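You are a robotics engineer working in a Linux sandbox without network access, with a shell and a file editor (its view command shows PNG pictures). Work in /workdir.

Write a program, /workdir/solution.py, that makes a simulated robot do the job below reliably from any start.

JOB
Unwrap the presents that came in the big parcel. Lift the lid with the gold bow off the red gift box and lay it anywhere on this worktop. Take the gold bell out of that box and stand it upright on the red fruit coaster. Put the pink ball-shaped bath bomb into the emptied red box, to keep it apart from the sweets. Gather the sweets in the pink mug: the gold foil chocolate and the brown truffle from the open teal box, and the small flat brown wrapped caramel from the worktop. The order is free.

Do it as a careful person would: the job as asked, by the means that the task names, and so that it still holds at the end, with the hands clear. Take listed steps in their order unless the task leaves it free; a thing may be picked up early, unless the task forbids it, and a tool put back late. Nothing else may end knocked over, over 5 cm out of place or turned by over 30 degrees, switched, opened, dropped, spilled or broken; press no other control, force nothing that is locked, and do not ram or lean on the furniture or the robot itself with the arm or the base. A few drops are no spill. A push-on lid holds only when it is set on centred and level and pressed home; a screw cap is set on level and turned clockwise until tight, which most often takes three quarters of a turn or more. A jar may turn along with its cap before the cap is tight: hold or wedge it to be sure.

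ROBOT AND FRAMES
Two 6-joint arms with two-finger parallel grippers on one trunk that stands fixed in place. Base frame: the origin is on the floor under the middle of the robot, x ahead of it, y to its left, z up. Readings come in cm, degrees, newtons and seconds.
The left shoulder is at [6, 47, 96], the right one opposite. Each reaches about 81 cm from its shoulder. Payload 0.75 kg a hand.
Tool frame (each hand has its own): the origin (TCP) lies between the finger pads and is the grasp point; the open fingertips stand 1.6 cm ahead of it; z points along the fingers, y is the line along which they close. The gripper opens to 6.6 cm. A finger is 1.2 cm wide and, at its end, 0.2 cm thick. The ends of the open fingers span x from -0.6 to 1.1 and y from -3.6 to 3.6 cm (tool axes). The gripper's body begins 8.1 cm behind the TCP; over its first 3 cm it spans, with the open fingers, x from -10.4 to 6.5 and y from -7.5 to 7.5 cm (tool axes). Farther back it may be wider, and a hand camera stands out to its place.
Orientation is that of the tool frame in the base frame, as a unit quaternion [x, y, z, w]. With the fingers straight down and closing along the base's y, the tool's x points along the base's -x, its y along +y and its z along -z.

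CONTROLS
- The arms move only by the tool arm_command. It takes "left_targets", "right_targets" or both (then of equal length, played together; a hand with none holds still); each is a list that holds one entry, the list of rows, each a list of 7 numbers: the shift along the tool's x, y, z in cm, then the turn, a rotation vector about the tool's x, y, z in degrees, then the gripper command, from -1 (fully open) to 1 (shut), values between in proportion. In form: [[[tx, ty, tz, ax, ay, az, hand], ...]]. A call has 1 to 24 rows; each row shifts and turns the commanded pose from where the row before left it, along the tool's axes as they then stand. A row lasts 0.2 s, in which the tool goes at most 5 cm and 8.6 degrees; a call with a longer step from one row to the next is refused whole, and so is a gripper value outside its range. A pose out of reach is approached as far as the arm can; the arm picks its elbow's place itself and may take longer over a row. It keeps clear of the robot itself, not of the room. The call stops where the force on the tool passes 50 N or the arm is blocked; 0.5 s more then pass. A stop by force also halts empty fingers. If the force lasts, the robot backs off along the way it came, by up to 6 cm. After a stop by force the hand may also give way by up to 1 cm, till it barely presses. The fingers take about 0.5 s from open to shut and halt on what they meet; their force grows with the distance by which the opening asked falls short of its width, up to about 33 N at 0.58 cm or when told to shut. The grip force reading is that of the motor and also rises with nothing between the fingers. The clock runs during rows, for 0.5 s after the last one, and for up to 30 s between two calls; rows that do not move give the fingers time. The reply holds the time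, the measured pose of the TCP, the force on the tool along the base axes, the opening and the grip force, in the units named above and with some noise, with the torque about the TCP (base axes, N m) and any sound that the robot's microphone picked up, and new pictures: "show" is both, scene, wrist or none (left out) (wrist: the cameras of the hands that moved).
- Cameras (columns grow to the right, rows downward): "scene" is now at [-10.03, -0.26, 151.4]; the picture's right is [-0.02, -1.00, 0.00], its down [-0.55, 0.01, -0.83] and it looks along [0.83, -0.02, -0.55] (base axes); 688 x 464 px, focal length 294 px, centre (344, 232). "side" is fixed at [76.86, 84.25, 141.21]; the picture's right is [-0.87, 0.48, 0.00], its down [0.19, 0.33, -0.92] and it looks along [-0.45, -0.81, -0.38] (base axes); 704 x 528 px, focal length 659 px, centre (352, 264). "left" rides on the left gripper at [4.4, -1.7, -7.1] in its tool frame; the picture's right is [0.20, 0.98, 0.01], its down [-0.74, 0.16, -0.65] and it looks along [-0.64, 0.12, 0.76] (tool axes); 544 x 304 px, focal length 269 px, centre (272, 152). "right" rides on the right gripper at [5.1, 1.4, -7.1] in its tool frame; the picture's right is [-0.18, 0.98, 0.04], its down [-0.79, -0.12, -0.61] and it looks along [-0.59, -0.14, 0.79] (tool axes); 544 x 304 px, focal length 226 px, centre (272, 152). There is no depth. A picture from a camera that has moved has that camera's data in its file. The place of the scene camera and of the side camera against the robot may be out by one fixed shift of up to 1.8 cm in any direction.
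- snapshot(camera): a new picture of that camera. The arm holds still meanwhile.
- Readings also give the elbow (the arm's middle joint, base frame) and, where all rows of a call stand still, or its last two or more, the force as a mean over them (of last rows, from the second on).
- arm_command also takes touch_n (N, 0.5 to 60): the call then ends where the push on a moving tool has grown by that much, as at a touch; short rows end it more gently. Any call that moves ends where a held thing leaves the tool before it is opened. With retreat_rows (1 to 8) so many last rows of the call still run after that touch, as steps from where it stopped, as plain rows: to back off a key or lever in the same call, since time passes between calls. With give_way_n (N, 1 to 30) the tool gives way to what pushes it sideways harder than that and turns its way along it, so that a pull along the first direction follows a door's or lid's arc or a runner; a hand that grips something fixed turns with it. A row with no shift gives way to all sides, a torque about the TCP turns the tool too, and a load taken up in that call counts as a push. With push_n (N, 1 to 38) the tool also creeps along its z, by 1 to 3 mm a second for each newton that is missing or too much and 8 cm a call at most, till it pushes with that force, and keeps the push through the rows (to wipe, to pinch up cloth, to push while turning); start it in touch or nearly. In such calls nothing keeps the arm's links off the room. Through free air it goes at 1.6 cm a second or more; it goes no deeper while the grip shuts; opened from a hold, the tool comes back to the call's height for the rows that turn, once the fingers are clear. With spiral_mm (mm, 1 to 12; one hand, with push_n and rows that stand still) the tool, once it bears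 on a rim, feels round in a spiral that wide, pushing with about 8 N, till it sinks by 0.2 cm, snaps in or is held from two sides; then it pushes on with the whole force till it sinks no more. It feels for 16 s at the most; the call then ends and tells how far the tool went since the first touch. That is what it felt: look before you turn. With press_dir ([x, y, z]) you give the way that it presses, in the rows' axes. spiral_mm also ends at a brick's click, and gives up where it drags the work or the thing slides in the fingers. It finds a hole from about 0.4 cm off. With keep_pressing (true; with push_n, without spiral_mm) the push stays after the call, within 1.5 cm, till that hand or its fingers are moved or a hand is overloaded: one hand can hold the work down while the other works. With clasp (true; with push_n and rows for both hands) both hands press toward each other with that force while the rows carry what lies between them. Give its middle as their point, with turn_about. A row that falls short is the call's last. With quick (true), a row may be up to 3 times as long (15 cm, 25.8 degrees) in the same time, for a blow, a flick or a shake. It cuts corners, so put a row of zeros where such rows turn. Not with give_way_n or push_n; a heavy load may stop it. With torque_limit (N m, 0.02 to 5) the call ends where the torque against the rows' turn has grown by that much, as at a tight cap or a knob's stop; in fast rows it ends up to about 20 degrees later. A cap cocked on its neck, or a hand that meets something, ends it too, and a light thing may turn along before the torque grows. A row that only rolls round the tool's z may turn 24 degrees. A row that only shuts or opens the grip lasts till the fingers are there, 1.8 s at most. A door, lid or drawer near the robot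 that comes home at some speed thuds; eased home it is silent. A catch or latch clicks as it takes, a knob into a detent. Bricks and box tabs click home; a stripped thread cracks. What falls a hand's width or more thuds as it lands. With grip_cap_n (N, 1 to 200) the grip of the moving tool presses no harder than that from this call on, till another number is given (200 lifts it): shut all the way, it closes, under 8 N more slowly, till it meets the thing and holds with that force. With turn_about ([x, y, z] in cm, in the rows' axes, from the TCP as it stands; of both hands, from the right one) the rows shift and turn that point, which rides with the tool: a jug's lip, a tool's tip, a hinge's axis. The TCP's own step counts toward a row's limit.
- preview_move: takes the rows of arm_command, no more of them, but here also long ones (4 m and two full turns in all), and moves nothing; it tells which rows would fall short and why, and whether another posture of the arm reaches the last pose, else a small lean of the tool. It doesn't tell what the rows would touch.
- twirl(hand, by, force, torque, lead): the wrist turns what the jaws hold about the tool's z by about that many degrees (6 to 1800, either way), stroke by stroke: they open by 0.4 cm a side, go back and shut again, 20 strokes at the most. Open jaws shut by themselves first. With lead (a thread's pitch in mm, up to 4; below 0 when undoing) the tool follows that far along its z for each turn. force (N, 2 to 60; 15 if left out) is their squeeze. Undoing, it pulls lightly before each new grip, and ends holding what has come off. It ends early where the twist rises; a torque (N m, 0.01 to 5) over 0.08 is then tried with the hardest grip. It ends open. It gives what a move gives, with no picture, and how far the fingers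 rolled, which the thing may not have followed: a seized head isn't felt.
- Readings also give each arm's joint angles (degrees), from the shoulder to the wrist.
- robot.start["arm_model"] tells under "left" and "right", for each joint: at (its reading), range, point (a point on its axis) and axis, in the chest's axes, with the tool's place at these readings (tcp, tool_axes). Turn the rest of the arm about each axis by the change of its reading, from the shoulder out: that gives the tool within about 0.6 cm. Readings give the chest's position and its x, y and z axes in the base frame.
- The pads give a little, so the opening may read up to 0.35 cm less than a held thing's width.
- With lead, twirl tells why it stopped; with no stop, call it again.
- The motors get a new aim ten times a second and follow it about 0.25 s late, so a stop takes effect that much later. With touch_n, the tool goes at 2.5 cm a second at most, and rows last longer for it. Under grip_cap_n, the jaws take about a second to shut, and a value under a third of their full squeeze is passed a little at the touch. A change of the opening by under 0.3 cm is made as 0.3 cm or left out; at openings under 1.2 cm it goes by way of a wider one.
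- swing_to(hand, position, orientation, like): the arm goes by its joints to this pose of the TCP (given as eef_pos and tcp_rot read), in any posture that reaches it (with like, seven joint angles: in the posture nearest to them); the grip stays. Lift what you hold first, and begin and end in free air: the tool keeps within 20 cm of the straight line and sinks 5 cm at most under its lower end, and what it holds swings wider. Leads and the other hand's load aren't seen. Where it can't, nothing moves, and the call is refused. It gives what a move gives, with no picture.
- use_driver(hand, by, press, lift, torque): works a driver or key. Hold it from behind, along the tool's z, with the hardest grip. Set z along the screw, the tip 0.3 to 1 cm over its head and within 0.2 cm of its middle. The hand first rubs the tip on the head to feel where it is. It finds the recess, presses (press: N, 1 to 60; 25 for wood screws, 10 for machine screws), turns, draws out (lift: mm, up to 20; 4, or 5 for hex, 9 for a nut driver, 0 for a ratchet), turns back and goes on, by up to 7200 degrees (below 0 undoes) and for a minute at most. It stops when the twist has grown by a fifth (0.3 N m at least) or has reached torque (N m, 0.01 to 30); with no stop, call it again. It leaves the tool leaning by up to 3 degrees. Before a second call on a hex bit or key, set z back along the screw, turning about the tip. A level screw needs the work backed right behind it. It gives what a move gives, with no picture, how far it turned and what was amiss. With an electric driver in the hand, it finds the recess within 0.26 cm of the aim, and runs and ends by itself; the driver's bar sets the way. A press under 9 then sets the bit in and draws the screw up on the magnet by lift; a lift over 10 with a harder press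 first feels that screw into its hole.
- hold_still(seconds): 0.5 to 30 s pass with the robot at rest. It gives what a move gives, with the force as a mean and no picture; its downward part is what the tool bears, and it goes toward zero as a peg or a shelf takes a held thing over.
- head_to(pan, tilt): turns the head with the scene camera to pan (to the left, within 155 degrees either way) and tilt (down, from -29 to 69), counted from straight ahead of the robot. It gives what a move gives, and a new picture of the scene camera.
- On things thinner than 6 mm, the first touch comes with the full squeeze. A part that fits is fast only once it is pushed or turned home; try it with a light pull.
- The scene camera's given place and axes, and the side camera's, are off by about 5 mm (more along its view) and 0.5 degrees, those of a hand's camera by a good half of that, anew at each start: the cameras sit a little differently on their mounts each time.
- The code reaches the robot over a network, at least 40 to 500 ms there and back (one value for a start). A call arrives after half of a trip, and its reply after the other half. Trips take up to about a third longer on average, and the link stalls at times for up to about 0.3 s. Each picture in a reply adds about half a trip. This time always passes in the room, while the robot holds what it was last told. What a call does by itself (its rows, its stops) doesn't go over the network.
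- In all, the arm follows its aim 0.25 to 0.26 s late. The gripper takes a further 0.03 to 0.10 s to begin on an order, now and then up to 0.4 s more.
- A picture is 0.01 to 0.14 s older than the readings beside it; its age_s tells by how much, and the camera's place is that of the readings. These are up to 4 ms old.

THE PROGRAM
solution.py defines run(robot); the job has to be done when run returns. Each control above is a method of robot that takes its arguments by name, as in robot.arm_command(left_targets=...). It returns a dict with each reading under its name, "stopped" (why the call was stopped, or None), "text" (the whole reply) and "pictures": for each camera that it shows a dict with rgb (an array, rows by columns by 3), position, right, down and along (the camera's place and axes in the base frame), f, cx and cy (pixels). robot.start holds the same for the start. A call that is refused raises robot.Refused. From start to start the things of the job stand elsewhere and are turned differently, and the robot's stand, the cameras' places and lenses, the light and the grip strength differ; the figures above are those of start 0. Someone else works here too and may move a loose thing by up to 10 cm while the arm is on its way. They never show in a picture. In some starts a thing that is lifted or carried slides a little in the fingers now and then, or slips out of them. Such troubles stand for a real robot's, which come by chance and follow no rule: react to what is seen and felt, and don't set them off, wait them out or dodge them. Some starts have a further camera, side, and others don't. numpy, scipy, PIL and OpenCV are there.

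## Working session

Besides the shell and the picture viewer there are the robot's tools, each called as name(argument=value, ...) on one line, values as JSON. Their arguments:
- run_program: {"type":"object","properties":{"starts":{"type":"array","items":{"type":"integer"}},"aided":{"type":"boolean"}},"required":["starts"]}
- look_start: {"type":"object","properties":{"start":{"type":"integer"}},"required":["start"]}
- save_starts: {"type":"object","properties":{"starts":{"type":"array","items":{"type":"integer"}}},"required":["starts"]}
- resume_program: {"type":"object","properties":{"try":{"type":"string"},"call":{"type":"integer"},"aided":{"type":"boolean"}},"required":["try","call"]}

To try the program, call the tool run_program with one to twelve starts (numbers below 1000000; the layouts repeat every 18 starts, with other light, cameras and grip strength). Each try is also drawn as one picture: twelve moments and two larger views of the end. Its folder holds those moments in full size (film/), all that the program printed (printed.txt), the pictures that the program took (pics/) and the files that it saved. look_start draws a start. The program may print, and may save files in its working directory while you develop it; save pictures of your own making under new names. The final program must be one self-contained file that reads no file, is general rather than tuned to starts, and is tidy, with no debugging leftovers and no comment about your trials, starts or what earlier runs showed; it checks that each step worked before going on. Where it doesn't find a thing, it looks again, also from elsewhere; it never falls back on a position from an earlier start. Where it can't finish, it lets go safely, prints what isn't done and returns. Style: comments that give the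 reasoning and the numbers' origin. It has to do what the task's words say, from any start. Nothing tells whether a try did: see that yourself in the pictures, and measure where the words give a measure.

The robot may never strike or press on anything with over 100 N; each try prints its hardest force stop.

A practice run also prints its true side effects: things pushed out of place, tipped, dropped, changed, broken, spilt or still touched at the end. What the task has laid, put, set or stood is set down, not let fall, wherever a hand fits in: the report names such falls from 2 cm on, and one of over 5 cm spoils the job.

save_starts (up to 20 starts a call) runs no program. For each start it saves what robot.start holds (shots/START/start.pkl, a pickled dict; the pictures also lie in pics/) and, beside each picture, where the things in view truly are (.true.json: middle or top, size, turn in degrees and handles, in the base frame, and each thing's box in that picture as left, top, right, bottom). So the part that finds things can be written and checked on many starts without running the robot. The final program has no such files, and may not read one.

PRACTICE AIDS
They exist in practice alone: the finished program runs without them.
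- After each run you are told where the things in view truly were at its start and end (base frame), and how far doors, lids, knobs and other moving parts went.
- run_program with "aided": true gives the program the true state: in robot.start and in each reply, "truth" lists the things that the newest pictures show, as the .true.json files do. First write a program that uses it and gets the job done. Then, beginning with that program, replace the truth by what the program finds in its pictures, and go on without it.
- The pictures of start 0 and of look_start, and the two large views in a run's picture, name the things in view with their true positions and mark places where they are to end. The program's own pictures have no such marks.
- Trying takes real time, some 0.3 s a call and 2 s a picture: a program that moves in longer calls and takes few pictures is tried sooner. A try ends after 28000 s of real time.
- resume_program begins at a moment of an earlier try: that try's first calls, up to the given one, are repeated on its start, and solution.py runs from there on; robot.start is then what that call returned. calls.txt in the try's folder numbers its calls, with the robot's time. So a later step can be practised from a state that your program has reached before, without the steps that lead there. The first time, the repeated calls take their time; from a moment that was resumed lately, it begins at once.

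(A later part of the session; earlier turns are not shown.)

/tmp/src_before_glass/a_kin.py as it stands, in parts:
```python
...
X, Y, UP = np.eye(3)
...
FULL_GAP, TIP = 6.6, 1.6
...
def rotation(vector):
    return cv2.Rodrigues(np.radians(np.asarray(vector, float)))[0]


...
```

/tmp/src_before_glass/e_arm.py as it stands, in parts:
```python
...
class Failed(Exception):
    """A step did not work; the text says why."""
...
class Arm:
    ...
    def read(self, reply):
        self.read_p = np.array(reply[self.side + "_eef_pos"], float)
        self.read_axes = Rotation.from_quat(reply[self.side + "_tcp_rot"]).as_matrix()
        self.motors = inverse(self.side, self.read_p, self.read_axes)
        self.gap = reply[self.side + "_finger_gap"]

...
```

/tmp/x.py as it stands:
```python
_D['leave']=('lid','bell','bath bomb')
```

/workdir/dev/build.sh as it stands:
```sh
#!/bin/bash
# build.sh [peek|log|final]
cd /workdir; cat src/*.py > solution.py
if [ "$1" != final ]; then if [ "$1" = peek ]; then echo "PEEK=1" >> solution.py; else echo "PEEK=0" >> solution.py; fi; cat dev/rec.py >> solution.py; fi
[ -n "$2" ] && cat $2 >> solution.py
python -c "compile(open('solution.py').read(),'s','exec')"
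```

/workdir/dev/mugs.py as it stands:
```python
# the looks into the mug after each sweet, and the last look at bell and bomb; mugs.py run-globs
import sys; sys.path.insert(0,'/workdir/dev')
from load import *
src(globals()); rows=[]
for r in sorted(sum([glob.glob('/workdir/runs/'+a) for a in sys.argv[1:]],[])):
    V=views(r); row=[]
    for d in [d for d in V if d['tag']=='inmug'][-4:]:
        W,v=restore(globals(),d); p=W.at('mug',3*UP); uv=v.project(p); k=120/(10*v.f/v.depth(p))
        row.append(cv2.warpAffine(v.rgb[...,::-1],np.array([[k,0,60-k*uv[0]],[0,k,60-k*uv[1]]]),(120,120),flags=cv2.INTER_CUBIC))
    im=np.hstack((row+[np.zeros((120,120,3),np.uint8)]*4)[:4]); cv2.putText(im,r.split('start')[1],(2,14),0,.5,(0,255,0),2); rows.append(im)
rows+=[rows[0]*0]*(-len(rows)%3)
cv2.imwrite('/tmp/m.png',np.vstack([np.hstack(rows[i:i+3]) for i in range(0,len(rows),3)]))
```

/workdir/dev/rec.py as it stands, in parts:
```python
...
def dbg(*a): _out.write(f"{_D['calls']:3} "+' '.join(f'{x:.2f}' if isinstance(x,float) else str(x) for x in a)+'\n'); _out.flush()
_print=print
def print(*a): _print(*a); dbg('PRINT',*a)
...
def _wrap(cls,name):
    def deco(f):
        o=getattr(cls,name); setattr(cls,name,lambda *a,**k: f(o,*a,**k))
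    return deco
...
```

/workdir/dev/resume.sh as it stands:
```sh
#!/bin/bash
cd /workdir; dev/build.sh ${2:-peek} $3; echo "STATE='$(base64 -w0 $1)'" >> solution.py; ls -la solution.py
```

View /tmp/m.png

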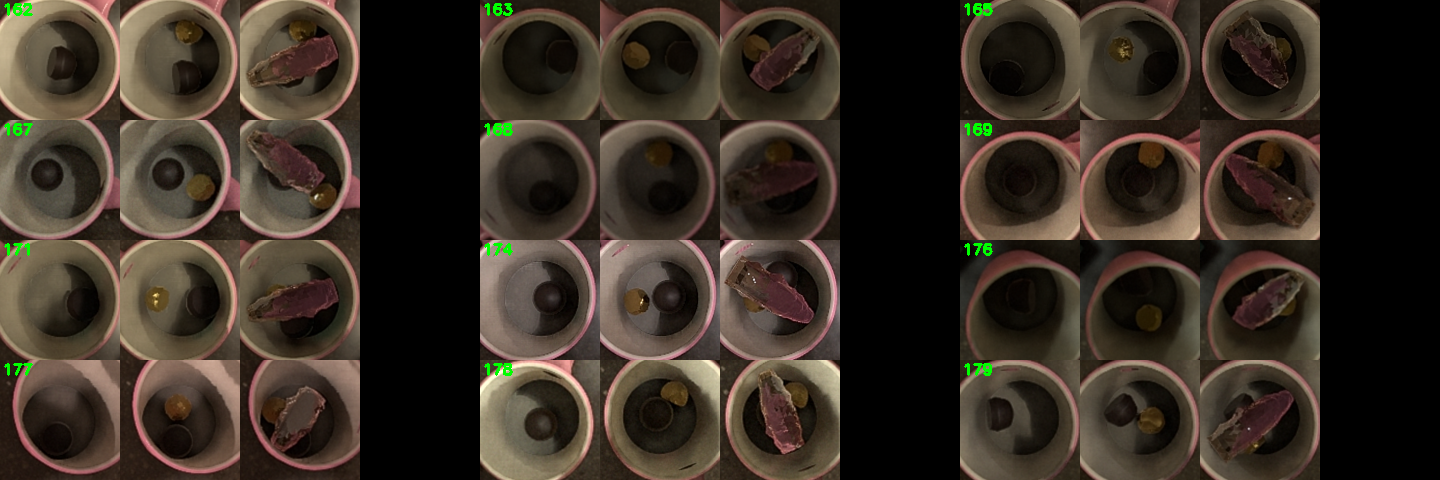

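run_program(starts=[164,166,170,172,173,175,180,181,182,184,185,187])

```text
start 164: the program ran to its end; ended at 478 s after 272 calls; force stops 0; side effects: none; picture: runs/046_start164/film.png
truly, at the start (base frame, cm): box lid middle [40.3, 3.0, 99.9], turned -76.0 degrees; fruit coaster middle [59.7, 14.1, 90.5], turned 25.0 degrees; wrapped caramel middle [38.0, 46.3, 91.3], turned -3.0 degrees; mug middle [55.2, 28.5, 95.1], turned -2.0 degrees; foil chocolate middle [38.9, 22.9, 91.6], turned -75.0 degrees; chocolate truffle middle [40.2, 19.1, 91.8], turned -75.0 degrees; bath bomb middle [30.3, -34.7, 93.0], turned 89.0 degrees; gift box middle [40.3, 3.0, 95.2], turned -76.0 degrees; gift box middle [39.5, 21.0, 93.4], turned -75.0 degrees; wooden star middle [39.1, -68.4, 91.1], turned -88.0 degrees; front packing tape middle [52.7, -17.3, 98.8], turned -88.0 degrees; big parcel middle [68.6, -46.8, 98.8], turned -88.0 degrees; marker pen middle [58.0, 2.7, 91.2], turned -98.0 degrees
truly, at the end (base frame, cm): box lid middle [37.0, 42.6, 92.4], turned -64.0 degrees; bell ornament middle [58.8, 15.0, 94.8], turned -28.0 degrees; fruit coaster middle [59.7, 14.1, 90.5], turned 25.0 degrees; wrapped caramel middle [47.5, 30.6, 94.6], turned 171.0 degrees; mug middle [49.1, 30.7, 95.1], turned -2.0 degrees; chocolate truffle middle [46.4, 32.1, 92.3], turned -147.0 degrees; bath bomb middle [40.2, 3.2, 93.6], turned 143.0 degrees; gift box middle [40.5, 3.1, 95.2], turned -76.0 degrees; mug middle [55.7, 46.5, 95.2], turned -108.0 degrees; wooden star middle [39.1, -68.4, 91.1], turned -88.0 degrees; gift box middle [39.4, 21.0, 93.4], turned -75.0 degrees; front packing tape middle [52.7, -17.3, 98.8], turned -88.0 degrees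; big parcel middle [68.6, -46.8, 98.8], turned -88.0 degrees
truly, parts that move: top kitchen chest drawer slides from 0 (shut) to 585 (open) mm: 0 at the start, 0 to 0 on the way, 0 at the end; second kitchen chest drawer slides from 0 (shut) to 585 (open) mm: 0 at the start, 0 to 0 on the way, 0 at the end

start 166: the program ran to its end; ended at 609 s after 308 calls; force stops 0; side effects: none; picture: runs/046_start166/film.png
truly, at the start (base frame, cm): 
truly, at the end (base frame, cm): 
truly, parts that move: top kitchen chest drawer slides from 0 (shut) to 585 (open) mm: 0 at the start, 0 to 0 on the way, 0 at the end; second kitchen chest drawer slides from 0 (shut) to 585 (open) mm: 0 at the start, 0 to 0 on the way, 0 at the end

start 170: the program ran to its end; ended at 538 s after 312 calls; force stops 0; side effects: none; picture: runs/046_start170/film.png
truly, at the start (base frame, cm): box lid middle [48.1, 13.1, 100.0], turned -89.0 degrees; fruit coaster middle [67.1, 35.2, 90.6], turned -5.0 degrees; wrapped caramel middle [33.4, 42.3, 91.4], turned 168.0 degrees; mug middle [43.1, 51.3, 95.2], turned 92.0 degrees; foil chocolate middle [42.7, 32.1, 91.7], turned -74.0 degrees; chocolate truffle middle [44.0, 28.3, 91.9], turned -74.0 degrees; bath bomb middle [47.3, -23.5, 93.5], turned -9.0 degrees; gift box middle [48.1, 13.0, 95.3], turned -89.0 degrees; gift box middle [43.4, 30.2, 93.5], turned -74.0 degrees; tumbler middle [51.4, -46.6, 95.0], turned -94.0 degrees; wooden star middle [51.2, -57.0, 91.2], turned -84.0 degrees; teaspoon middle [52.6, -71.7, 90.8], turned -83.0 degrees; marker pen middle [64.5, 15.4, 91.3], turned -94.0 degrees
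truly, at the end (base frame, cm): box lid middle [45.9, -9.3, 92.5], turned -81.0 degrees; bell ornament middle [66.8, 35.5, 94.9], turned -106.0 degrees; fruit coaster middle [67.1, 35.2, 90.6], turned -5.0 degrees; wrapped caramel middle [42.7, 50.1, 94.6], turned -60.0 degrees; mug middle [43.1, 51.3, 95.2], turned 92.0 degrees; chocolate truffle middle [44.2, 48.0, 92.4], turned -89.0 degrees; bath bomb middle [48.6, 13.8, 93.9], turned -121.0 degrees; gift box middle [48.2, 13.0, 95.3], turned -90.0 degrees; gift box middle [43.4, 30.2, 93.5], turned -74.0 degrees; tumbler middle [51.4, -46.6, 95.0], turned -94.0 degrees; wooden star middle [51.2, -57.0, 91.2], turned -84.0 degrees; mug middle [58.9, 58.9, 95.3], turned -104.0 degrees
truly, parts that move: top kitchen chest drawer slides from 0 (shut) to 585 (open) mm: 0 at the start, 0 to 0 on the way, 0 at the end; second kitchen chest drawer slides from 0 (shut) to 585 (open) mm: 0 at the start, 0 to 0 on the way, 0 at the end

start 172: the program ran to its end; ended at 628 s after 306 calls; force stops 0; side effects: none; picture: runs/046_start172/film.png
truly, at the start (base frame, cm): 
truly, at the end (base frame, cm): 
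truly, parts that move: top kitchen chest drawer slides from 0 (shut) to 585 (open) mm: 0 at the start, 0 to 0 on the way, 0 at the end; second kitchen chest drawer slides from 0 (shut) to 585 (open) mm: 0 at the start, 0 to 0 on the way, 0 at the end

start 173: the program ran to its end; ended at 579 s after 317 calls; force stops 0; side effects: none; picture: runs/046_start173/film.png
truly, at the start (base frame, cm): box lid middle [42.3, 9.8, 99.9], turned -101.0 degrees; fruit coaster middle [60.0, 19.8, 90.4], turned -97.0 degrees; wrapped caramel middle [43.1, 50.9, 91.2], turned -168.0 degrees; mug middle [49.7, 34.5, 95.0], turned -94.0 degrees; foil chocolate middle [39.9, 29.1, 91.5], turned -90.0 degrees; chocolate truffle middle [40.2, 25.1, 91.8], turned -90.0 degrees; bath bomb middle [35.3, -21.7, 93.3], turned 78.0 degrees; gift box middle [42.3, 9.8, 95.1], turned -101.0 degrees; gift box middle [40.0, 27.1, 93.4], turned -90.0 degrees; wooden star middle [37.5, -61.2, 91.1], turned -90.0 degrees; teaspoon middle [37.2, -75.9, 90.6], turned -90.0 degrees; big parcel middle [67.7, -40.6, 98.7], turned -90.0 degrees; tumbler middle [33.7, 63.9, 94.8], turned -98.0 degrees; marker pen middle [58.7, 9.3, 91.1], turned -100.0 degrees; tumbler middle [66.4, 36.0, 94.8], turned -50.0 degrees; mug middle [57.9, 53.1, 95.2], turned -110.0 degrees
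truly, at the end (base frame, cm): box lid middle [39.0, 46.0, 92.4], turned -126.0 degrees; bell ornament middle [60.0, 20.0, 94.8], turned -104.0 degrees; fruit coaster middle [60.0, 19.8, 90.4], turned -97.0 degrees; wrapped caramel middle [49.9, 36.7, 94.2], turned -47.0 degrees; mug middle [49.7, 34.5, 95.0], turned -94.0 degrees; chocolate truffle middle [49.2, 38.1, 92.1], turned -97.0 degrees; bath bomb middle [44.0, 12.0, 93.7], turned -8.0 degrees; gift box middle [42.4, 9.8, 95.1], turned -101.0 degrees; tumbler middle [33.7, 63.9, 94.8], turned -98.0 degrees; wooden star middle [37.5, -61.2, 91.1], turned -90.0 degrees; gift box middle [39.9, 27.1, 93.4], turned -90.0 degrees; mug middle [57.9, 53.1, 95.2], turned -110.0 degrees; big parcel middle [67.7, -40.6, 98.7], turned -90.0 degrees; teaspoon middle [37.2, -75.9, 90.6], turned -90.0 degrees
truly, parts that move: top kitchen chest drawer slides from 0 (shut) to 585 (open) mm: 0 at the start, 0 to 0 on the way, 0 at the end; second kitchen chest drawer slides from 0 (shut) to 585 (open) mm: 0 at the start, 0 to 0 on the way, 0 at the end
caramel: stopped in row 24 (left hand): the held thing left the tool; the commanded pose is now the measured one

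start 175: the program ran to its end; ended at 536 s after 304 calls; force stops 0; side effects: none; picture: runs/046_start175/film.png
truly, at the start (base frame, cm): 
truly, at the end (base frame, cm): 
truly, parts that move: top kitchen chest drawer slides from 0 (shut) to 585 (open) mm: 0 at the start, 0 to 0 on the way, 0 at the end

start 180: the program ran to its end; ended at 535 s after 281 calls; force stops 0; side effects: none; picture: runs/046_start180/film.png
truly, at the start (base frame, cm): box lid middle [45.7, -4.2, 101.0], turned -82.0 degrees; fruit coaster middle [62.4, 4.2, 91.6], turned 60.0 degrees; wrapped caramel middle [44.5, 35.5, 92.3], turned 161.0 degrees; mug middle [55.1, 23.5, 96.1], turned -103.0 degrees; foil chocolate middle [43.2, 14.6, 92.7], turned -76.0 degrees; chocolate truffle middle [44.4, 10.8, 92.9], turned -76.0 degrees; bath bomb middle [43.9, -38.2, 94.4], turned 148.0 degrees; gift box middle [45.7, -4.2, 96.2], turned -82.0 degrees; front packing tape middle [56.7, -24.9, 99.9], turned -90.0 degrees; mug middle [61.4, 38.8, 96.3], turned -110.0 degrees; gift box middle [43.8, 12.7, 94.5], turned -76.0 degrees
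truly, at the end (base frame, cm): box lid middle [41.6, -23.2, 93.5], turned 179.0 degrees; bell ornament middle [61.6, 4.9, 95.9], turned -39.0 degrees; fruit coaster middle [62.4, 4.2, 91.6], turned 60.0 degrees; wrapped caramel middle [55.1, 25.1, 95.1], turned -16.0 degrees; mug middle [55.1, 23.5, 96.1], turned -103.0 degrees; bath bomb middle [47.0, -4.3, 94.8], turned -67.0 degrees; gift box middle [45.5, -5.1, 96.2], turned -80.0 degrees; bag of sugar middle [36.9, -62.0, 98.4], turned -180.0 degrees; mug middle [61.4, 38.8, 96.3], turned -110.0 degrees; front packing tape middle [56.7, -24.9, 99.9], turned -90.0 degrees; wooden star middle [41.7, -75.6, 92.2], turned -90.0 degrees
truly, parts that move: top kitchen chest drawer slides from 0 (shut) to 585 (open) mm: 0 at the start, 0 to 0 on the way, 0 at the end; second kitchen chest drawer slides from 0 (shut) to 585 (open) mm: 0 at the start, 0 to 0 on the way, 0 at the end
caramel: stopped in row 17 (left hand): the held thing left the tool; the commanded pose is now the measured one

start 181: the program ran to its end; ended at 494 s after 280 calls; force stops 0; side effects: none; picture: runs/046_start181/film.png
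truly, at the start (base frame, cm): box lid middle [43.7, -0.3, 101.1], turned -103.0 degrees; fruit coaster middle [64.0, 25.5, 91.7], turned 22.0 degrees; wrapped caramel middle [36.2, 27.3, 92.4], turned 84.0 degrees; mug middle [39.0, 38.2, 96.2], turned -173.0 degrees; foil chocolate middle [39.4, 19.5, 92.8], turned -100.0 degrees; chocolate truffle middle [39.0, 15.5, 93.0], turned -100.0 degrees; bath bomb middle [44.2, -31.6, 94.4], turned 177.0 degrees; gift box middle [43.7, -0.4, 96.3], turned -103.0 degrees; tumbler middle [44.1, -60.0, 96.4], turned 135.0 degrees; gift box middle [39.2, 17.5, 94.6], turned -100.0 degrees; wooden star middle [49.6, -71.1, 92.3], turned -83.0 degrees; front packing tape middle [58.5, -19.0, 100.0], turned -83.0 degrees
truly, at the end (base frame, cm): box lid middle [43.0, -17.6, 93.6], turned -98.0 degrees; bell ornament middle [63.9, 25.6, 96.0], turned -92.0 degrees; fruit coaster middle [64.0, 25.5, 91.7], turned 22.0 degrees; wrapped caramel middle [41.1, 38.4, 95.5], turned 174.0 degrees; mug middle [39.0, 38.2, 96.2], turned -173.0 degrees; chocolate truffle middle [39.4, 38.0, 93.3], turned 123.0 degrees; bath bomb middle [43.5, -0.7, 94.9], turned -16.0 degrees; gift box middle [43.7, -0.4, 96.3], turned -103.0 degrees; tumbler middle [44.1, -60.0, 96.4], turned 135.0 degrees; mug middle [55.8, 44.8, 96.4], turned -103.0 degrees; gift box middle [39.2, 17.5, 94.6], turned -100.0 degrees; wooden star middle [49.6, -71.1, 92.3], turned -83.0 degrees; front packing tape middle [58.5, -19.0, 100.0], turned -83.0 degrees
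truly, parts that move: top kitchen chest drawer slides from 0 (shut) to 585 (open) mm: 0 at the start, 0 to 0 on the way, 0 at the end; second kitchen chest drawer slides from 0 (shut) to 585 (open) mm: 0 at the start, 0 to 0 on the way, 0 at the end

start 182: the program ran to its end; ended at 568 s after 300 calls; force stops 0; side effects: none; picture: runs/046_start182/film.png
truly, at the start (base frame, cm): box lid middle [40.3, 3.0, 99.9], turned -76.0 degrees; fruit coaster middle [59.7, 14.1, 90.5], turned 25.0 degrees; wrapped caramel middle [38.0, 46.3, 91.3], turned -3.0 degrees; mug middle [55.2, 28.5, 95.1], turned -2.0 degrees; foil chocolate middle [38.9, 22.9, 91.6], turned -75.0 degrees; chocolate truffle middle [40.2, 19.1, 91.8], turned -75.0 degrees; bath bomb middle [30.3, -34.7, 93.0], turned 89.0 degrees; gift box middle [40.3, 3.0, 95.2], turned -76.0 degrees; gift box middle [39.5, 21.0, 93.4], turned -75.0 degrees; wooden star middle [39.1, -68.4, 91.1], turned -88.0 degrees; front packing tape middle [52.7, -17.3, 98.8], turned -88.0 degrees; big parcel middle [68.6, -46.8, 98.8], turned -88.0 degrees; marker pen middle [58.0, 2.7, 91.2], turned -98.0 degrees
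truly, at the end (base frame, cm): box lid middle [36.9, 38.6, 92.4], turned -81.0 degrees; bell ornament middle [59.5, 14.6, 94.9], turned -76.0 degrees; fruit coaster middle [59.7, 14.2, 90.5], turned 25.0 degrees; wrapped caramel middle [53.5, 28.3, 94.9], turned 139.0 degrees; mug middle [55.2, 28.5, 95.1], turned -2.0 degrees; chocolate truffle middle [53.5, 28.8, 92.1], turned -116.0 degrees; bath bomb middle [40.5, 4.8, 93.4], turned 154.0 degrees; gift box middle [40.2, 3.0, 95.2], turned -76.0 degrees; mug middle [55.7, 46.5, 95.2], turned -108.0 degrees; wooden star middle [39.1, -68.4, 91.1], turned -88.0 degrees; gift box middle [39.5, 21.0, 93.4], turned -75.0 degrees; front packing tape middle [52.7, -17.3, 98.8], turned -88.0 degrees; big parcel middle [68.6, -46.8, 98.8], turned -88.0 degrees
truly, parts that move: top kitchen chest drawer slides from 0 (shut) to 585 (open) mm: 0 at the start, 0 to 0 on the way, 0 at the end; second kitchen chest drawer slides from 0 (shut) to 585 (open) mm: 0 at the start, 0 to 0 on the way, 0 at the end
caramel: stopped in row 8 (left hand): the held thing left the tool; the commanded pose is now the measured one

start 184: the program ran to its end; ended at 529 s after 311 calls; force stops 0; side effects: none; picture: runs/046_start184/film.png
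truly, at the start (base frame, cm): 
truly, at the end (base frame, cm): 
truly, parts that move: top kitchen chest drawer slides from 0 (shut) to 585 (open) mm: 0 at the start, 0 to 0 on the way, 0 at the end; second kitchen chest drawer slides from 0 (shut) to 585 (open) mm: 0 at the start, 0 to 0 on the way, 0 at the end

start 185: the program ran to its end; ended at 513 s after 277 calls; force stops 0; side effects: none; picture: runs/046_start185/film.png
truly, at the start (base frame, cm): box lid middle [44.2, -21.7, 101.3], turned -96.0 degrees; fruit coaster middle [66.7, -5.5, 91.8], turned -17.0 degrees; wrapped caramel middle [52.1, 19.0, 92.6], turned -180.0 degrees; mug middle [53.5, 6.3, 96.4], turned 176.0 degrees; foil chocolate middle [44.4, -1.0, 92.9], turned -79.0 degrees; chocolate truffle middle [45.4, -4.8, 93.2], turned -79.0 degrees; bath bomb middle [36.8, -66.2, 94.4], turned -100.0 degrees; gift box middle [44.2, -21.7, 96.5], turned -96.0 degrees; front packing tape middle [52.6, -42.7, 100.2], turned -97.0 degrees; gift box middle [44.9, -2.9, 94.8], turned -79.0 degrees; marker pen middle [60.7, -23.7, 92.5], turned -107.0 degrees
truly, at the end (base frame, cm): box lid middle [37.2, -39.6, 93.8], turned -101.0 degrees; bell ornament middle [66.4, -5.9, 96.2], turned -68.0 degrees; fruit coaster middle [66.7, -5.5, 91.8], turned -17.0 degrees; wrapped caramel middle [55.1, 6.3, 97.7], turned -110.0 degrees; mug middle [53.5, 6.3, 96.4], turned 176.0 degrees; foil chocolate middle [53.6, 7.5, 93.3], turned 144.0 degrees; chocolate truffle middle [56.9, 5.9, 93.5], turned -163.0 degrees; bath bomb middle [44.3, -20.0, 94.8], turned 113.0 degrees; gift box middle [44.2, -21.7, 96.5], turned -96.0 degrees; front packing tape middle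 [52.6, -42.7, 100.2], turned -97.0 degrees; lid middle [28.1, -79.5, 114.8], turned 121.0 degrees; juice carton middle [28.1, -79.5, 103.3], turned 121.0 degrees; top packing tape middle [67.5, -44.5, 108.6], turned -97.0 degrees; brown parcel end middle [67.8, -41.8, 100.2], turned -97.0 degrees
truly, parts that move: top kitchen chest drawer slides from 0 (shut) to 585 (open) mm: 0 at the start, 0 to 0 on the way, 0 at the end; second kitchen chest drawer slides from 0 (shut) to 585 (open) mm: 0 at the start, 0 to 0 on the way, 0 at the end

start 187: the program ran to its end; ended at 518 s after 292 calls; force stops 0; side effects: none; picture: runs/046_start187/film.png
truly, at the start (base frame, cm): box lid middle [42.4, 4.6, 100.5], turned -94.0 degrees; fruit coaster middle [66.2, 14.8, 91.1], turned 160.0 degrees; wrapped caramel middle [41.6, 36.2, 91.9], turned -107.0 degrees; mug middle [46.7, 45.4, 95.7], turned 82.0 degrees; foil chocolate middle [43.2, 24.4, 92.2], turned -98.0 degrees; chocolate truffle middle [42.9, 20.4, 92.4], turned -98.0 degrees; bath bomb middle [28.6, -28.1, 94.0], turned -112.0 degrees; gift box middle [42.4, 4.6, 95.8], turned -94.0 degrees; wooden star middle [32.1, -66.7, 91.7], turned 85.0 degrees; gift box middle [43.1, 22.4, 94.0], turned -98.0 degrees; big parcel middle [64.0, -48.8, 99.4], turned -95.0 degrees; front packing tape middle [51.9, -17.6, 99.4], turned -95.0 degrees; lid middle [64.5, 31.7, 114.0], turned -134.0 degrees; marker pen middle [59.5, 1.6, 91.8], turned -105.0 degrees
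truly, at the end (base frame, cm): box lid middle [37.5, -14.0, 93.0], turned -97.0 degrees; bell ornament middle [65.3, 14.8, 95.4], turned -8.0 degrees; fruit coaster middle [66.2, 14.8, 91.1], turned 160.0 degrees; wrapped caramel middle [46.3, 43.7, 95.2], turned 9.0 degrees; mug middle [46.7, 45.4, 95.7], turned 82.0 degrees; chocolate truffle middle [44.6, 42.6, 92.9], turned 80.0 degrees; bath bomb middle [43.0, 1.3, 94.2], turned -148.0 degrees; gift box middle [42.3, 4.5, 95.8], turned -94.0 degrees; lid middle [38.3, 63.9, 101.3], turned 17.0 degrees; peanut butter jar middle [38.3, 63.9, 96.4], turned 17.0 degrees; wooden star middle [32.1, -66.7, 91.7], turned 85.0 degrees; lid middle [64.5, 31.7, 114.0], turned -134.0 degrees; gift box middle [43.1, 22.4, 94.0], turned -98.0 degrees; big parcel middle [64.0, -48.8, 99.4], turned -95.0 degrees; mug middle [62.7, 45.3, 95.8], turned -115.0 degrees; juice carton middle [64.5, 31.7, 102.6], turned -134.0 degrees
truly, parts that move: top kitchen chest drawer slides from 0 (shut) to 585 (open) mm: 0 at the start, 0 to 0 on the way, 0 at the end; second kitchen chest drawer slides from 0 (shut) to 585 (open) mm: 0 at the start, 0 to 0 on the way, 0 at the end
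caramel: the caramel is no longer where it was
```

```bash
cd /workdir; python dev/mugs.py '046*'; for r in runs/04[56]_*; do awk -v r=${r#runs/} '/ERRAND caramel/{f=1} /ERRAND lid/{f=0} f&&/PLAN caramel_grips/{s=$0; sub(/.*grips left /,"",s); sub(/ p .*/,"",s); printf "\n%s %s:", r, s} f&&/  shut/{printf " %s/%s",$3,$4} f&&/STOPPED/{printf " STOP%s",$6} f&&/let go/{printf " lg%s",$4}' $r/out.txt; done
```

```text
045_start162 [32.   0.4  0. ] cost 0.68: 2.81/5.60 lg2.81
045_start163 [17.6  0.6  0. ] cost 17.00: 2.78/7.40 lg2.78
045_start165 [31.4  0.4  0. ] cost 0.97: 2.92/4.90 lg2.92
045_start167 [ -5.    0.4 180. ] cost 4.50: 2.78/5.50 lg2.75
045_start168 [32.   0.4  0. ] cost 1.27:
045_start168 [32.   0.4  0. ] cost 1.27: 2.91/7.00 lg2.91
045_start169 [-35.6   0.5 180. ] cost 2.70: 2.93/4.90 lg2.93
045_start171 [32.   0.4  0. ] cost 0.65: 2.72/4.90 lg2.72
045_start174 [30.5  0.5  0. ] cost 10.27: 2.94/4.10 lg2.94
045_start176 [32.   0.4  0. ] cost 0.80: 2.74/6.20 lg2.74
045_start177 [18.8  0.4  0. ] cost 0.45: 2.76/5.10 STOP7 0.00/3.30 lg0.00
045_start177 [32.   0.4  0. ] cost 0.89: 2.82/4.80 lg2.82
045_start178 [-25.    0.4 180. ] cost 0.42: 2.65/7.40 lg2.62
045_start179 [32.   0.5  0. ] cost 8.37: 2.93/6.40 lg2.93
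046_start164 [-25.    0.4 180. ] cost 0.57: 4.46/4.60 3.80/3.90 2.90/7.20 lg2.87
046_start166 [32.   0.4  0. ] cost 0.73: 2.92/4.60 lg2.89
046_start170 [32.   0.4  0. ] cost 1.09: 2.84/5.60 lg2.81
046_start172 [-29.8   0.4 180. ] cost 0.63: 2.73/5.50 lg2.69
046_start173 [ 32.    0.3 180. ] cost 1.73: 2.80/7.50 STOP24 0.00/5.30 lg0.00
046_start173 [22.2  0.4  0. ] cost 10.61: 2.70/8.20 lg2.70
046_start175 [-25.    0.4   0. ] cost 0.44: 2.92/8.10 lg2.92
046_start180 [32.   0.4  0. ] cost 0.69: 2.70/5.20 STOP17 0.00/15.00 lg0.00
046_start181 [-39.9   0.6 180. ] cost 13.71: 2.64/8.10 lg2.64
046_start182 [-25.    0.4 180. ] cost 0.42: 2.92/6.20 STOP8 0.00/21.30 lg0.00
046_start182 [32.   0.4  0. ] cost 0.87: 2.92/5.80 lg2.92
046_start184 [32.   0.4  0. ] cost 0.72: 2.90/5.90 lg2.90
046_start185 [-5.   0.6  0. ] cost 6.08: 2.66/4.70 lg2.66
046_start187 [-36.9   0.6 180. ] cost 3.08:
046_start187 [-30.7   0.4 180. ] cost 0.70: 2.92/7.30 lg2.92
```

View /tmp/m.png

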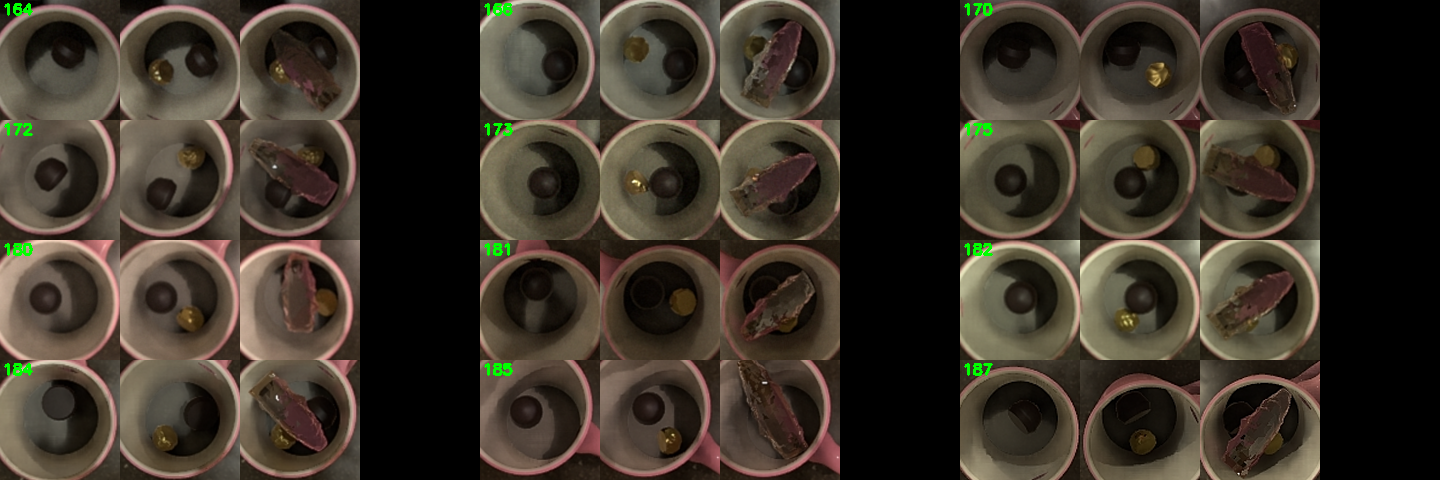

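```bash
cd /workdir && for r in runs/0{20,28,31,39,45,46}_*; do grep "STOPPED.*held thing" $r/out.txt | while read n a b c d row rest; do echo "${r#runs/} $(grep "^ *$n PRINT" $r/out.txt | cut -c11-17) row $row | $(grep -E "^ *$n[^0-9]" $r/calls.txt | cut -c1-150)"; done; done; sed -n 118,130p runs/046_start180/calls.txt | cut -c1-200
```

```text
020_start112 caramel row 8 | 126 239.7 s arm_command
020_start113 caramel row 22 | 150 312.2 s arm_command
020_start118 caramel row 7 | 122 231.4 s arm_command
020_start121 caramel row 7 | 124 243.0 s arm_command
020_start124 caramel row 11 | 127 260.6 s arm_command
031_start146 caramel row 8 | 124 235.9 s arm_command
031_start147 bell: s row 6 | 216 393.9 s arm_command
039_start159 caramel row 20 | 124 260.8 s arm_command
045_start165 foil ch row 9 | 89 186.3 s arm_command
045_start165 bell: s row 6 | 250 471.3 s arm_command
045_start177 caramel row 7 | 125 244.8 s arm_command
046_start173 caramel row 24 | 127 246.4 s arm_command
046_start180 caramel row 17 | 130 257.7 s arm_command
046_start182 caramel row 8 | 124 237.2 s arm_command
118 235.5 s arm_command
119 235.7 s snapshot
120 237.1 s arm_command
121 238.1 s arm_command
122 238.3 s snapshot
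123 239.8 s arm_command
124 240.8 s arm_command
125 241.9 s arm_command
126 244.3 s arm_command
127 245.4 s arm_command
128 247.6 s arm_command
129 253.2 s arm_command
130 257.7 s arm_command
```

```bash
cd /workdir && for x in 020_start112:126 020_start118:122 020_start124:127 020_start113:150 045_start177:125 046_start182:124 046_start173:127 046_start180:130; do r=${x%:*}; n=${x#*:}; echo "== $r"; awk -v n=$n '$1>=n-3&&$1<=n{printf "%s:%s ",$1,$2}' runs/$r/calls.txt; echo; awk -v n=$n '$1>=n-4&&$1<=n' runs/$r/out.txt | grep -v PRINT | cut -c1-110; done; echo; awk '$1>=118&&$1<=130{printf "%s:%s ",$1,$2}' runs/046_start166/calls.txt; grep -A3 "shut 2.92" runs/046_start166/out.txt | cut -c1-100
```

```text
== 020_start112
123:233.3 124:235.6 125:236.7 126:239.7 
123   approach True (0,0,0)(0,0,0)(0,1,0) off [ 0.01 -0.09 -0.  ]
125   shut 2.96 4.80
126 STOPPED stopped in row 8 (left hand): the held thing left the tool; the commanded pose is now the measured
== 020_start118
119:225.2 120:227.7 121:228.7 122:231.4 
119   approach True (0,0,-1)(0,1,1)(-1,1,0) off [ 0.09 -0.05 -0.04]
121   shut 2.55 5.50
122 STOPPED stopped in row 7 (left hand): the held thing left the tool; the commanded pose is now the measured
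== 020_start124
124:253.4 125:254.5 126:256.9 127:260.6 
123   approach True (1,0,2)(-1,-1,-2)(-1,0,-1) off [ 0.06 -0.    0.05]
125   shut 2.52 4.50
126 PLAN into_mug left [-137.   -28.    -2.8   -0.     0.5    7.9] cost 6.37 p [ 54.8  32.2 101.2] q [-27  24 
126   route True room 4.20 3.41 h 4 5 5 8 12 14 14 14
127 STOPPED stopped in row 11 (left hand): the held thing left the tool; the commanded pose is now the measure
== 020_start113
147:303.7 148:304.7 149:307.0 150:312.2 
146   approach True (-1,0,-1)(0,-1,3)(0,0,-1) off [-0.03  0.01  0.1 ]
148   shut 2.58 4.30
149 PLAN into_mug left [-37.6  49.2  -1.4   0.4  -0.4   9. ] cost 8.40 p [ 55.6   5.2 103. ] q [-40  29  67   
149   route True room 2.20 3.39 h 4 8 12 12 13 13
150 STOPPED stopped in row 22 (left hand): the held thing left the tool; the commanded pose is now the measure
== 045_start177
122:238.6 123:241.3 124:242.3 125:244.8 
122   approach True (0,1,0)(1,-1,0)(0,-1,-1) off [-0.03  0.05  0.07]
124   shut 2.76 5.10
125 STOPPED stopped in row 7 (left hand): the held thing left the tool; the commanded pose is now the measured
== 046_start182
121:230.8 122:233.3 123:234.4 124:237.2 
121   approach True (1,0,-1)(1,-1,1)(0,0,1) off [-0.04  0.04 -0.07]
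123   shut 2.92 6.20
124 STOPPED stopped in row 8 (left hand): the held thing left the tool; the commanded pose is now the measured
== 046_start173
124:235.9 125:237.0 126:239.2 127:246.4 
123   approach True (-1,-1,0)(0,1,0)(1,0,0) off [-0.08  0.01  0.02]
125   shut 2.80 7.50
126 PLAN into_mug left [-112.   -21.2    4.7    0.5    0.3    8.6] cost 8.07 p [49.3 36.6 99.8] q [-23  14  86
126   route True room 2.66 1.19 h 4 9 10 10 13 13
127 STOPPED stopped in row 24 (left hand): the held thing left the tool; the commanded pose is now the measure
127 SOUND heard: thud
== 046_start180
127:245.4 128:247.6 129:253.2 130:257.7 
127   shut 2.70 5.20
128 PLAN into_mug left [-164.9  -22.8    2.1    0.4   -0.1    8.6] cost 8.00 p [ 54.8  25.4 101.2] q [-29  23 
128   route True room 4.50 3.40 h 4 5 9 13 14 13
130 STOPPED stopped in row 17 (left hand): the held thing left the tool; the commanded pose is now the measure

118:247.0 119:248.6 120:249.8 121:251.0 122:253.2 123:254.3 124:256.8 125:262.6 126:266.8 127:268.6 128:268.9 129:270.6 130:272.4 123   shut 2.92 4.60
124 PLAN into_mug left [-118.3  -21.5    0.2    0.1    0.1    8.6] cost 8.03 p [ 53.9  37.8 101.7] q
124   route True room 7.81 3.40 h 4 5 6 10 13 14 15
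128 view40 s mug: GIFT0 TEAL0 MUG0 COAS0 BATH0 
```

```bash
cd /workdir; cat > solution.py <<'E'
import numpy as np
from scipy.spatial.transform import Rotation as R
def run(robot):
    r=robot.start; print(r['left_finger_gap'],r['left_grasp_force'])
    up=R.from_quat(r['left_tcp_rot']).as_matrix().T@[0,0,1]
    robot.snapshot(camera='left')
    for d in (.33,.67,1,1,.67,.33,0,0,0,1,1):
        r=robot.arm_command(left_targets=[[[*map(float,up*d),0,0,0,1]]],show='wrist')
        print(d,r['clock'],r['left_eef_pos'][2],r['left_finger_gap'],r['left_grasp_force'],r['stopped'])
E
```

```text
(no output)
```

resume_program(try="046_start182", call=123)

```text
start 182: the program ran to its end; ended at 246 s after 12 calls; force stops 0; side effects: the hand isn't clear of caramel bar; picture: runs/047_start182/film.png
truly, at the start (base frame, cm): box lid middle [40.3, 3.0, 99.9], turned -76.0 degrees; fruit coaster middle [59.7, 14.1, 90.5], turned 25.0 degrees; wrapped caramel middle [38.0, 46.3, 91.3], turned -3.0 degrees; mug middle [55.2, 28.5, 95.1], turned -2.0 degrees; foil chocolate middle [38.9, 22.9, 91.6], turned -75.0 degrees; chocolate truffle middle [40.2, 19.1, 91.8], turned -75.0 degrees; bath bomb middle [30.3, -34.7, 93.0], turned 89.0 degrees; gift box middle [40.3, 3.0, 95.2], turned -76.0 degrees; gift box middle [39.5, 21.0, 93.4], turned -75.0 degrees; wooden star middle [39.1, -68.4, 91.1], turned -88.0 degrees; front packing tape middle [52.7, -17.3, 98.8], turned -88.0 degrees; big parcel middle [68.6, -46.8, 98.8], turned -88.0 degrees; marker pen middle [58.0, 2.7, 91.2], turned -98.0 degrees
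truly, at the end (base frame, cm): box lid middle [40.3, 3.0, 99.9], turned -76.0 degrees; fruit coaster middle [59.7, 14.1, 90.5], turned 25.0 degrees; wrapped caramel middle [37.6, 45.9, 91.3], turned 2.0 degrees; mug middle [55.2, 28.5, 95.1], turned -2.0 degrees; chocolate truffle middle [53.4, 28.6, 92.1], turned -117.0 degrees; bath bomb middle [30.3, -34.7, 93.0], turned 89.0 degrees; gift box middle [40.3, 3.0, 95.2], turned -76.0 degrees; mug middle [55.7, 46.5, 95.2], turned -108.0 degrees; gift box middle [39.5, 21.0, 93.4], turned -75.0 degrees; ribbon middle [68.7, 39.5, 90.5]; plastic cup middle [56.4, 67.2, 79.9], turned -136.0 degrees; wooden star middle [39.1, -68.4, 91.1], turned -88.0 degrees; top kitchen chest drawer middle [53.0, 12.5, 77.1], slid to 0.0 (shut 0.0, open 58.5); dish soap bottle middle [74.2, 27.7, 101.0], turned -171.0 degrees; front packing tape middle [52.7, -17.3, 98.8], turned -88.0 degrees; overripe banana middle [80.3, 52.9, 92.0]
truly, parts that move: top kitchen chest drawer slides from 0 (shut) to 585 (open) mm: 0 at the start, 0 to 0 on the way, 0 at the end; second kitchen chest drawer slides from 0 (shut) to 585 (open) mm: 0 at the start, 0 to 0 on the way, 0 at the end
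2.92 6.2
0.33 235.6 92.26 2.92 6.6 None
0.67 236.5 92.4 2.92 5.8 None
1 237.5 92.92 2.92 6.1 None
1 238.5 93.94 3.01 0.1 None
0.67 239.7 94.11 1.24 0.0 stopped in row 1 (left hand): the held thing left the tool; the commanded pose is now the measured one
0.33 240.7 94.16 0.0 21.0 None
0 241.6 94.17 0.0 21.4 None
0 242.6 94.17 0.0 22.3 None
0 243.6 94.17 0.0 21.0 None
1 244.6 94.58 0.0 21.1 None
1 245.6 95.49 0.0 20.8 None
```

```bash
cd /workdir && ls runs/047_start182/pics | head -20; python - <<'E'
import cv2,glob,numpy as np
F=sorted(glob.glob('runs/047_start182/pics/*left.png'))[-12:][:6]
ims=[cv2.resize(np.clip(cv2.imread(f)[0:230,130:430]*1.8,0,255).astype(np.uint8),None,fx=1.4,fy=1.4)[::-1,::-1] for f in F]
cv2.imwrite('/tmp/m.png',np.vstack([np.hstack(ims[:3]),np.hstack(ims[3:])]))
E
```

```text
150_left.json
150_left.png
151_left.json
151_left.png
152_left.json
152_left.png
153_left.json
153_left.png
154_left.json
154_left.png
155_left.json
155_left.png
156_left.json
156_left.png
157_left.json
157_left.png
158_left.json
158_left.png
159_left.json
159_left.png
```

View /tmp/m.png

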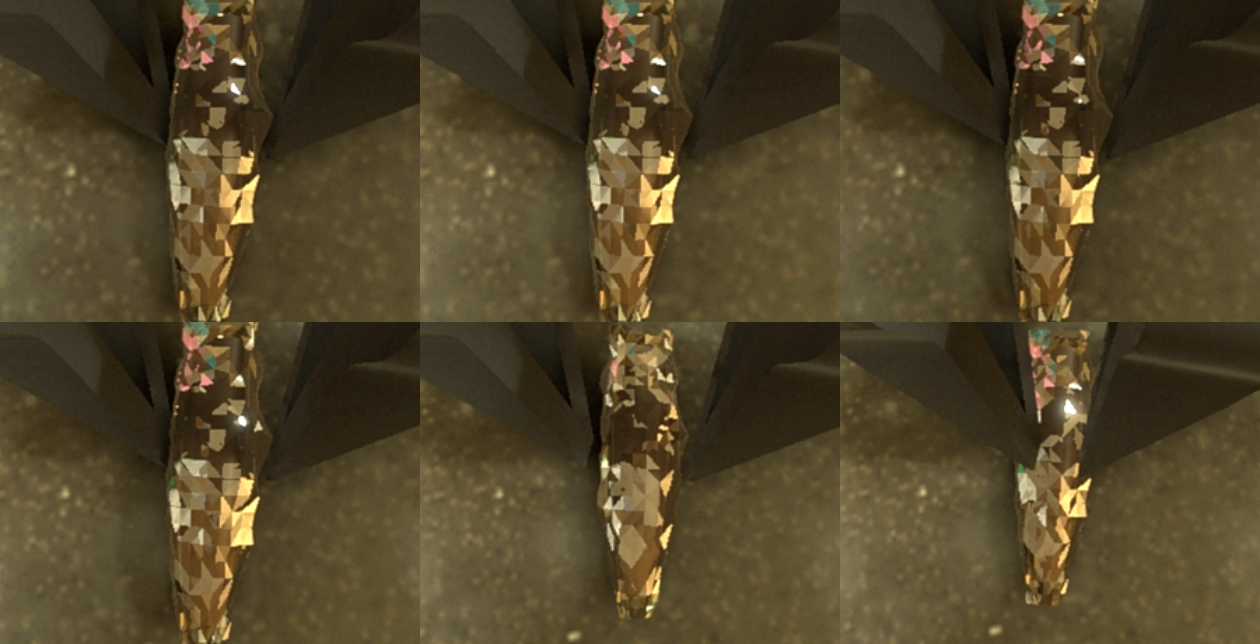

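```bash
cd /workdir; cat dev/slip.py dev/slipres.sh; grep -l "SLIP" runs/*/out.txt | while read f; do echo $f $(grep -h "SLIP\|PRINT" $f | cut -c1-60 | head -5); done
```

```text
# ---- development only: emulated slips. SLIP={name:(nth follow with the load, fraction)}
_SC={}
@_wrap(Arm,'follow')
def _(o,a,path,*x,**k):
    n=a.load and a.load.name
    if n in SLIP:
        _SC[n]=_SC.get(n,0)+1
        if _SC[n]==SLIP[n][0]:
            path=np.atleast_2d(path); o(a,path[:max(1,int(len(path)*SLIP[n][1]))],*x,**k)
            p,ax=a.pose; dbg('EMULATED SLIP',n,p+ax@a.load.foot-_D['W'].worktop*UP)
            a.open_to(a.gap+1.2); a.line(a.pose[0]+2*UP); a.opening=0; a.send([np.zeros(6)]*3); a.adopt_reading(); raise Failed('emulated slip')
    o(a,path,*x,**k)
#!/bin/bash
# slipres.sh state "SLIP dict" ["leave tuple"]
cd /workdir; cp dev/slip.py /tmp/extra.py; echo "SLIP=$2; _D['leave']=${3:-()}" >> /tmp/extra.py; dev/resume.sh $1 log /tmp/extra.py
runs/026_start108/out.txt 166 EMULATED SLIP lid [45.69 -3.77 10.78] 169 PRINT lid: emulated slip 232 EMULATED SLIP bell [45.75 -4.05 8.6 ] 235 PRINT bell: emulated slip 304 EMULATED SLIP bath bomb [ 43.71 -38.05 3.67]
runs/027_start108/out.txt 167 EMULATED SLIP lid [46.08 -4.45 16.95] 170 PRINT lid: emulated slip 232 EMULATED SLIP bell [49.69 -3.85 13.46] 235 PRINT bell: emulated slip 250 PRINT bell: the bell is no longer where it was
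```

```bash
cd /workdir && cat > dev/x_slip.py <<'E'

# ---- development only: each thing slips once, somewhere on its route
_SC={}
@_wrap(Job,'travel')
def _(o,J,a,goal):
    n=a.load and a.load.name
    if n in SLIPS and n not in _SC: _SC[n]=1; _D['slipnow']=n
    o(J,a,goal)
@_wrap(Arm,'send')
def _(o,a,rows,**k):
    n=_D.pop('slipnow',None)
    if not n: return o(a,rows,**k)
    R=np.random.default_rng(int(a.read_p.sum()*100)); i=int(R.uniform(.1,1)*len(rows)); g=a.gap
    rows=(list(rows)+[np.zeros(6)]*3)[:i+3]
    rows=[[*map(float,r),1. if j<i else float(max(-1,1-2*(g+.6)/FULL_GAP))] for j,r in enumerate(rows)]
    for f in range((len(rows)-1)%24+1-24,len(rows),24):
        a.read(a.robot.arm_command(**{a.side+'_targets':[rows[max(f,0):f+24]]}))
    p,ax=a.pose; _print('EMU',n,(p+ax@a.load.foot-_D['W'].worktop*UP).round()); dbg('EMULATED SLIP',n,p+ax@a.load.foot-_D['W'].worktop*UP)
    P,F=_D['aim0']
    for r in rows: P,F=P+F@r[:3],F@rotation(np.array(r[3:6]))
    a.aim=P,F; a.wanted=a.motors.copy(); o(a,[np.zeros(6)]*2); raise Failed('emulated slip')
@_wrap(Arm,'follow')
def _(o,a,*x,**k): _D['aim0']=a.aim; o(a,*x,**k)
E
(cat dev/x_slip.py; echo "SLIPS=('truffle','foil chocolate','caramel','lid','bath bomb')") > /tmp/x.py; dev/build.sh log /tmp/x.py
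```

```text
(no output)
```

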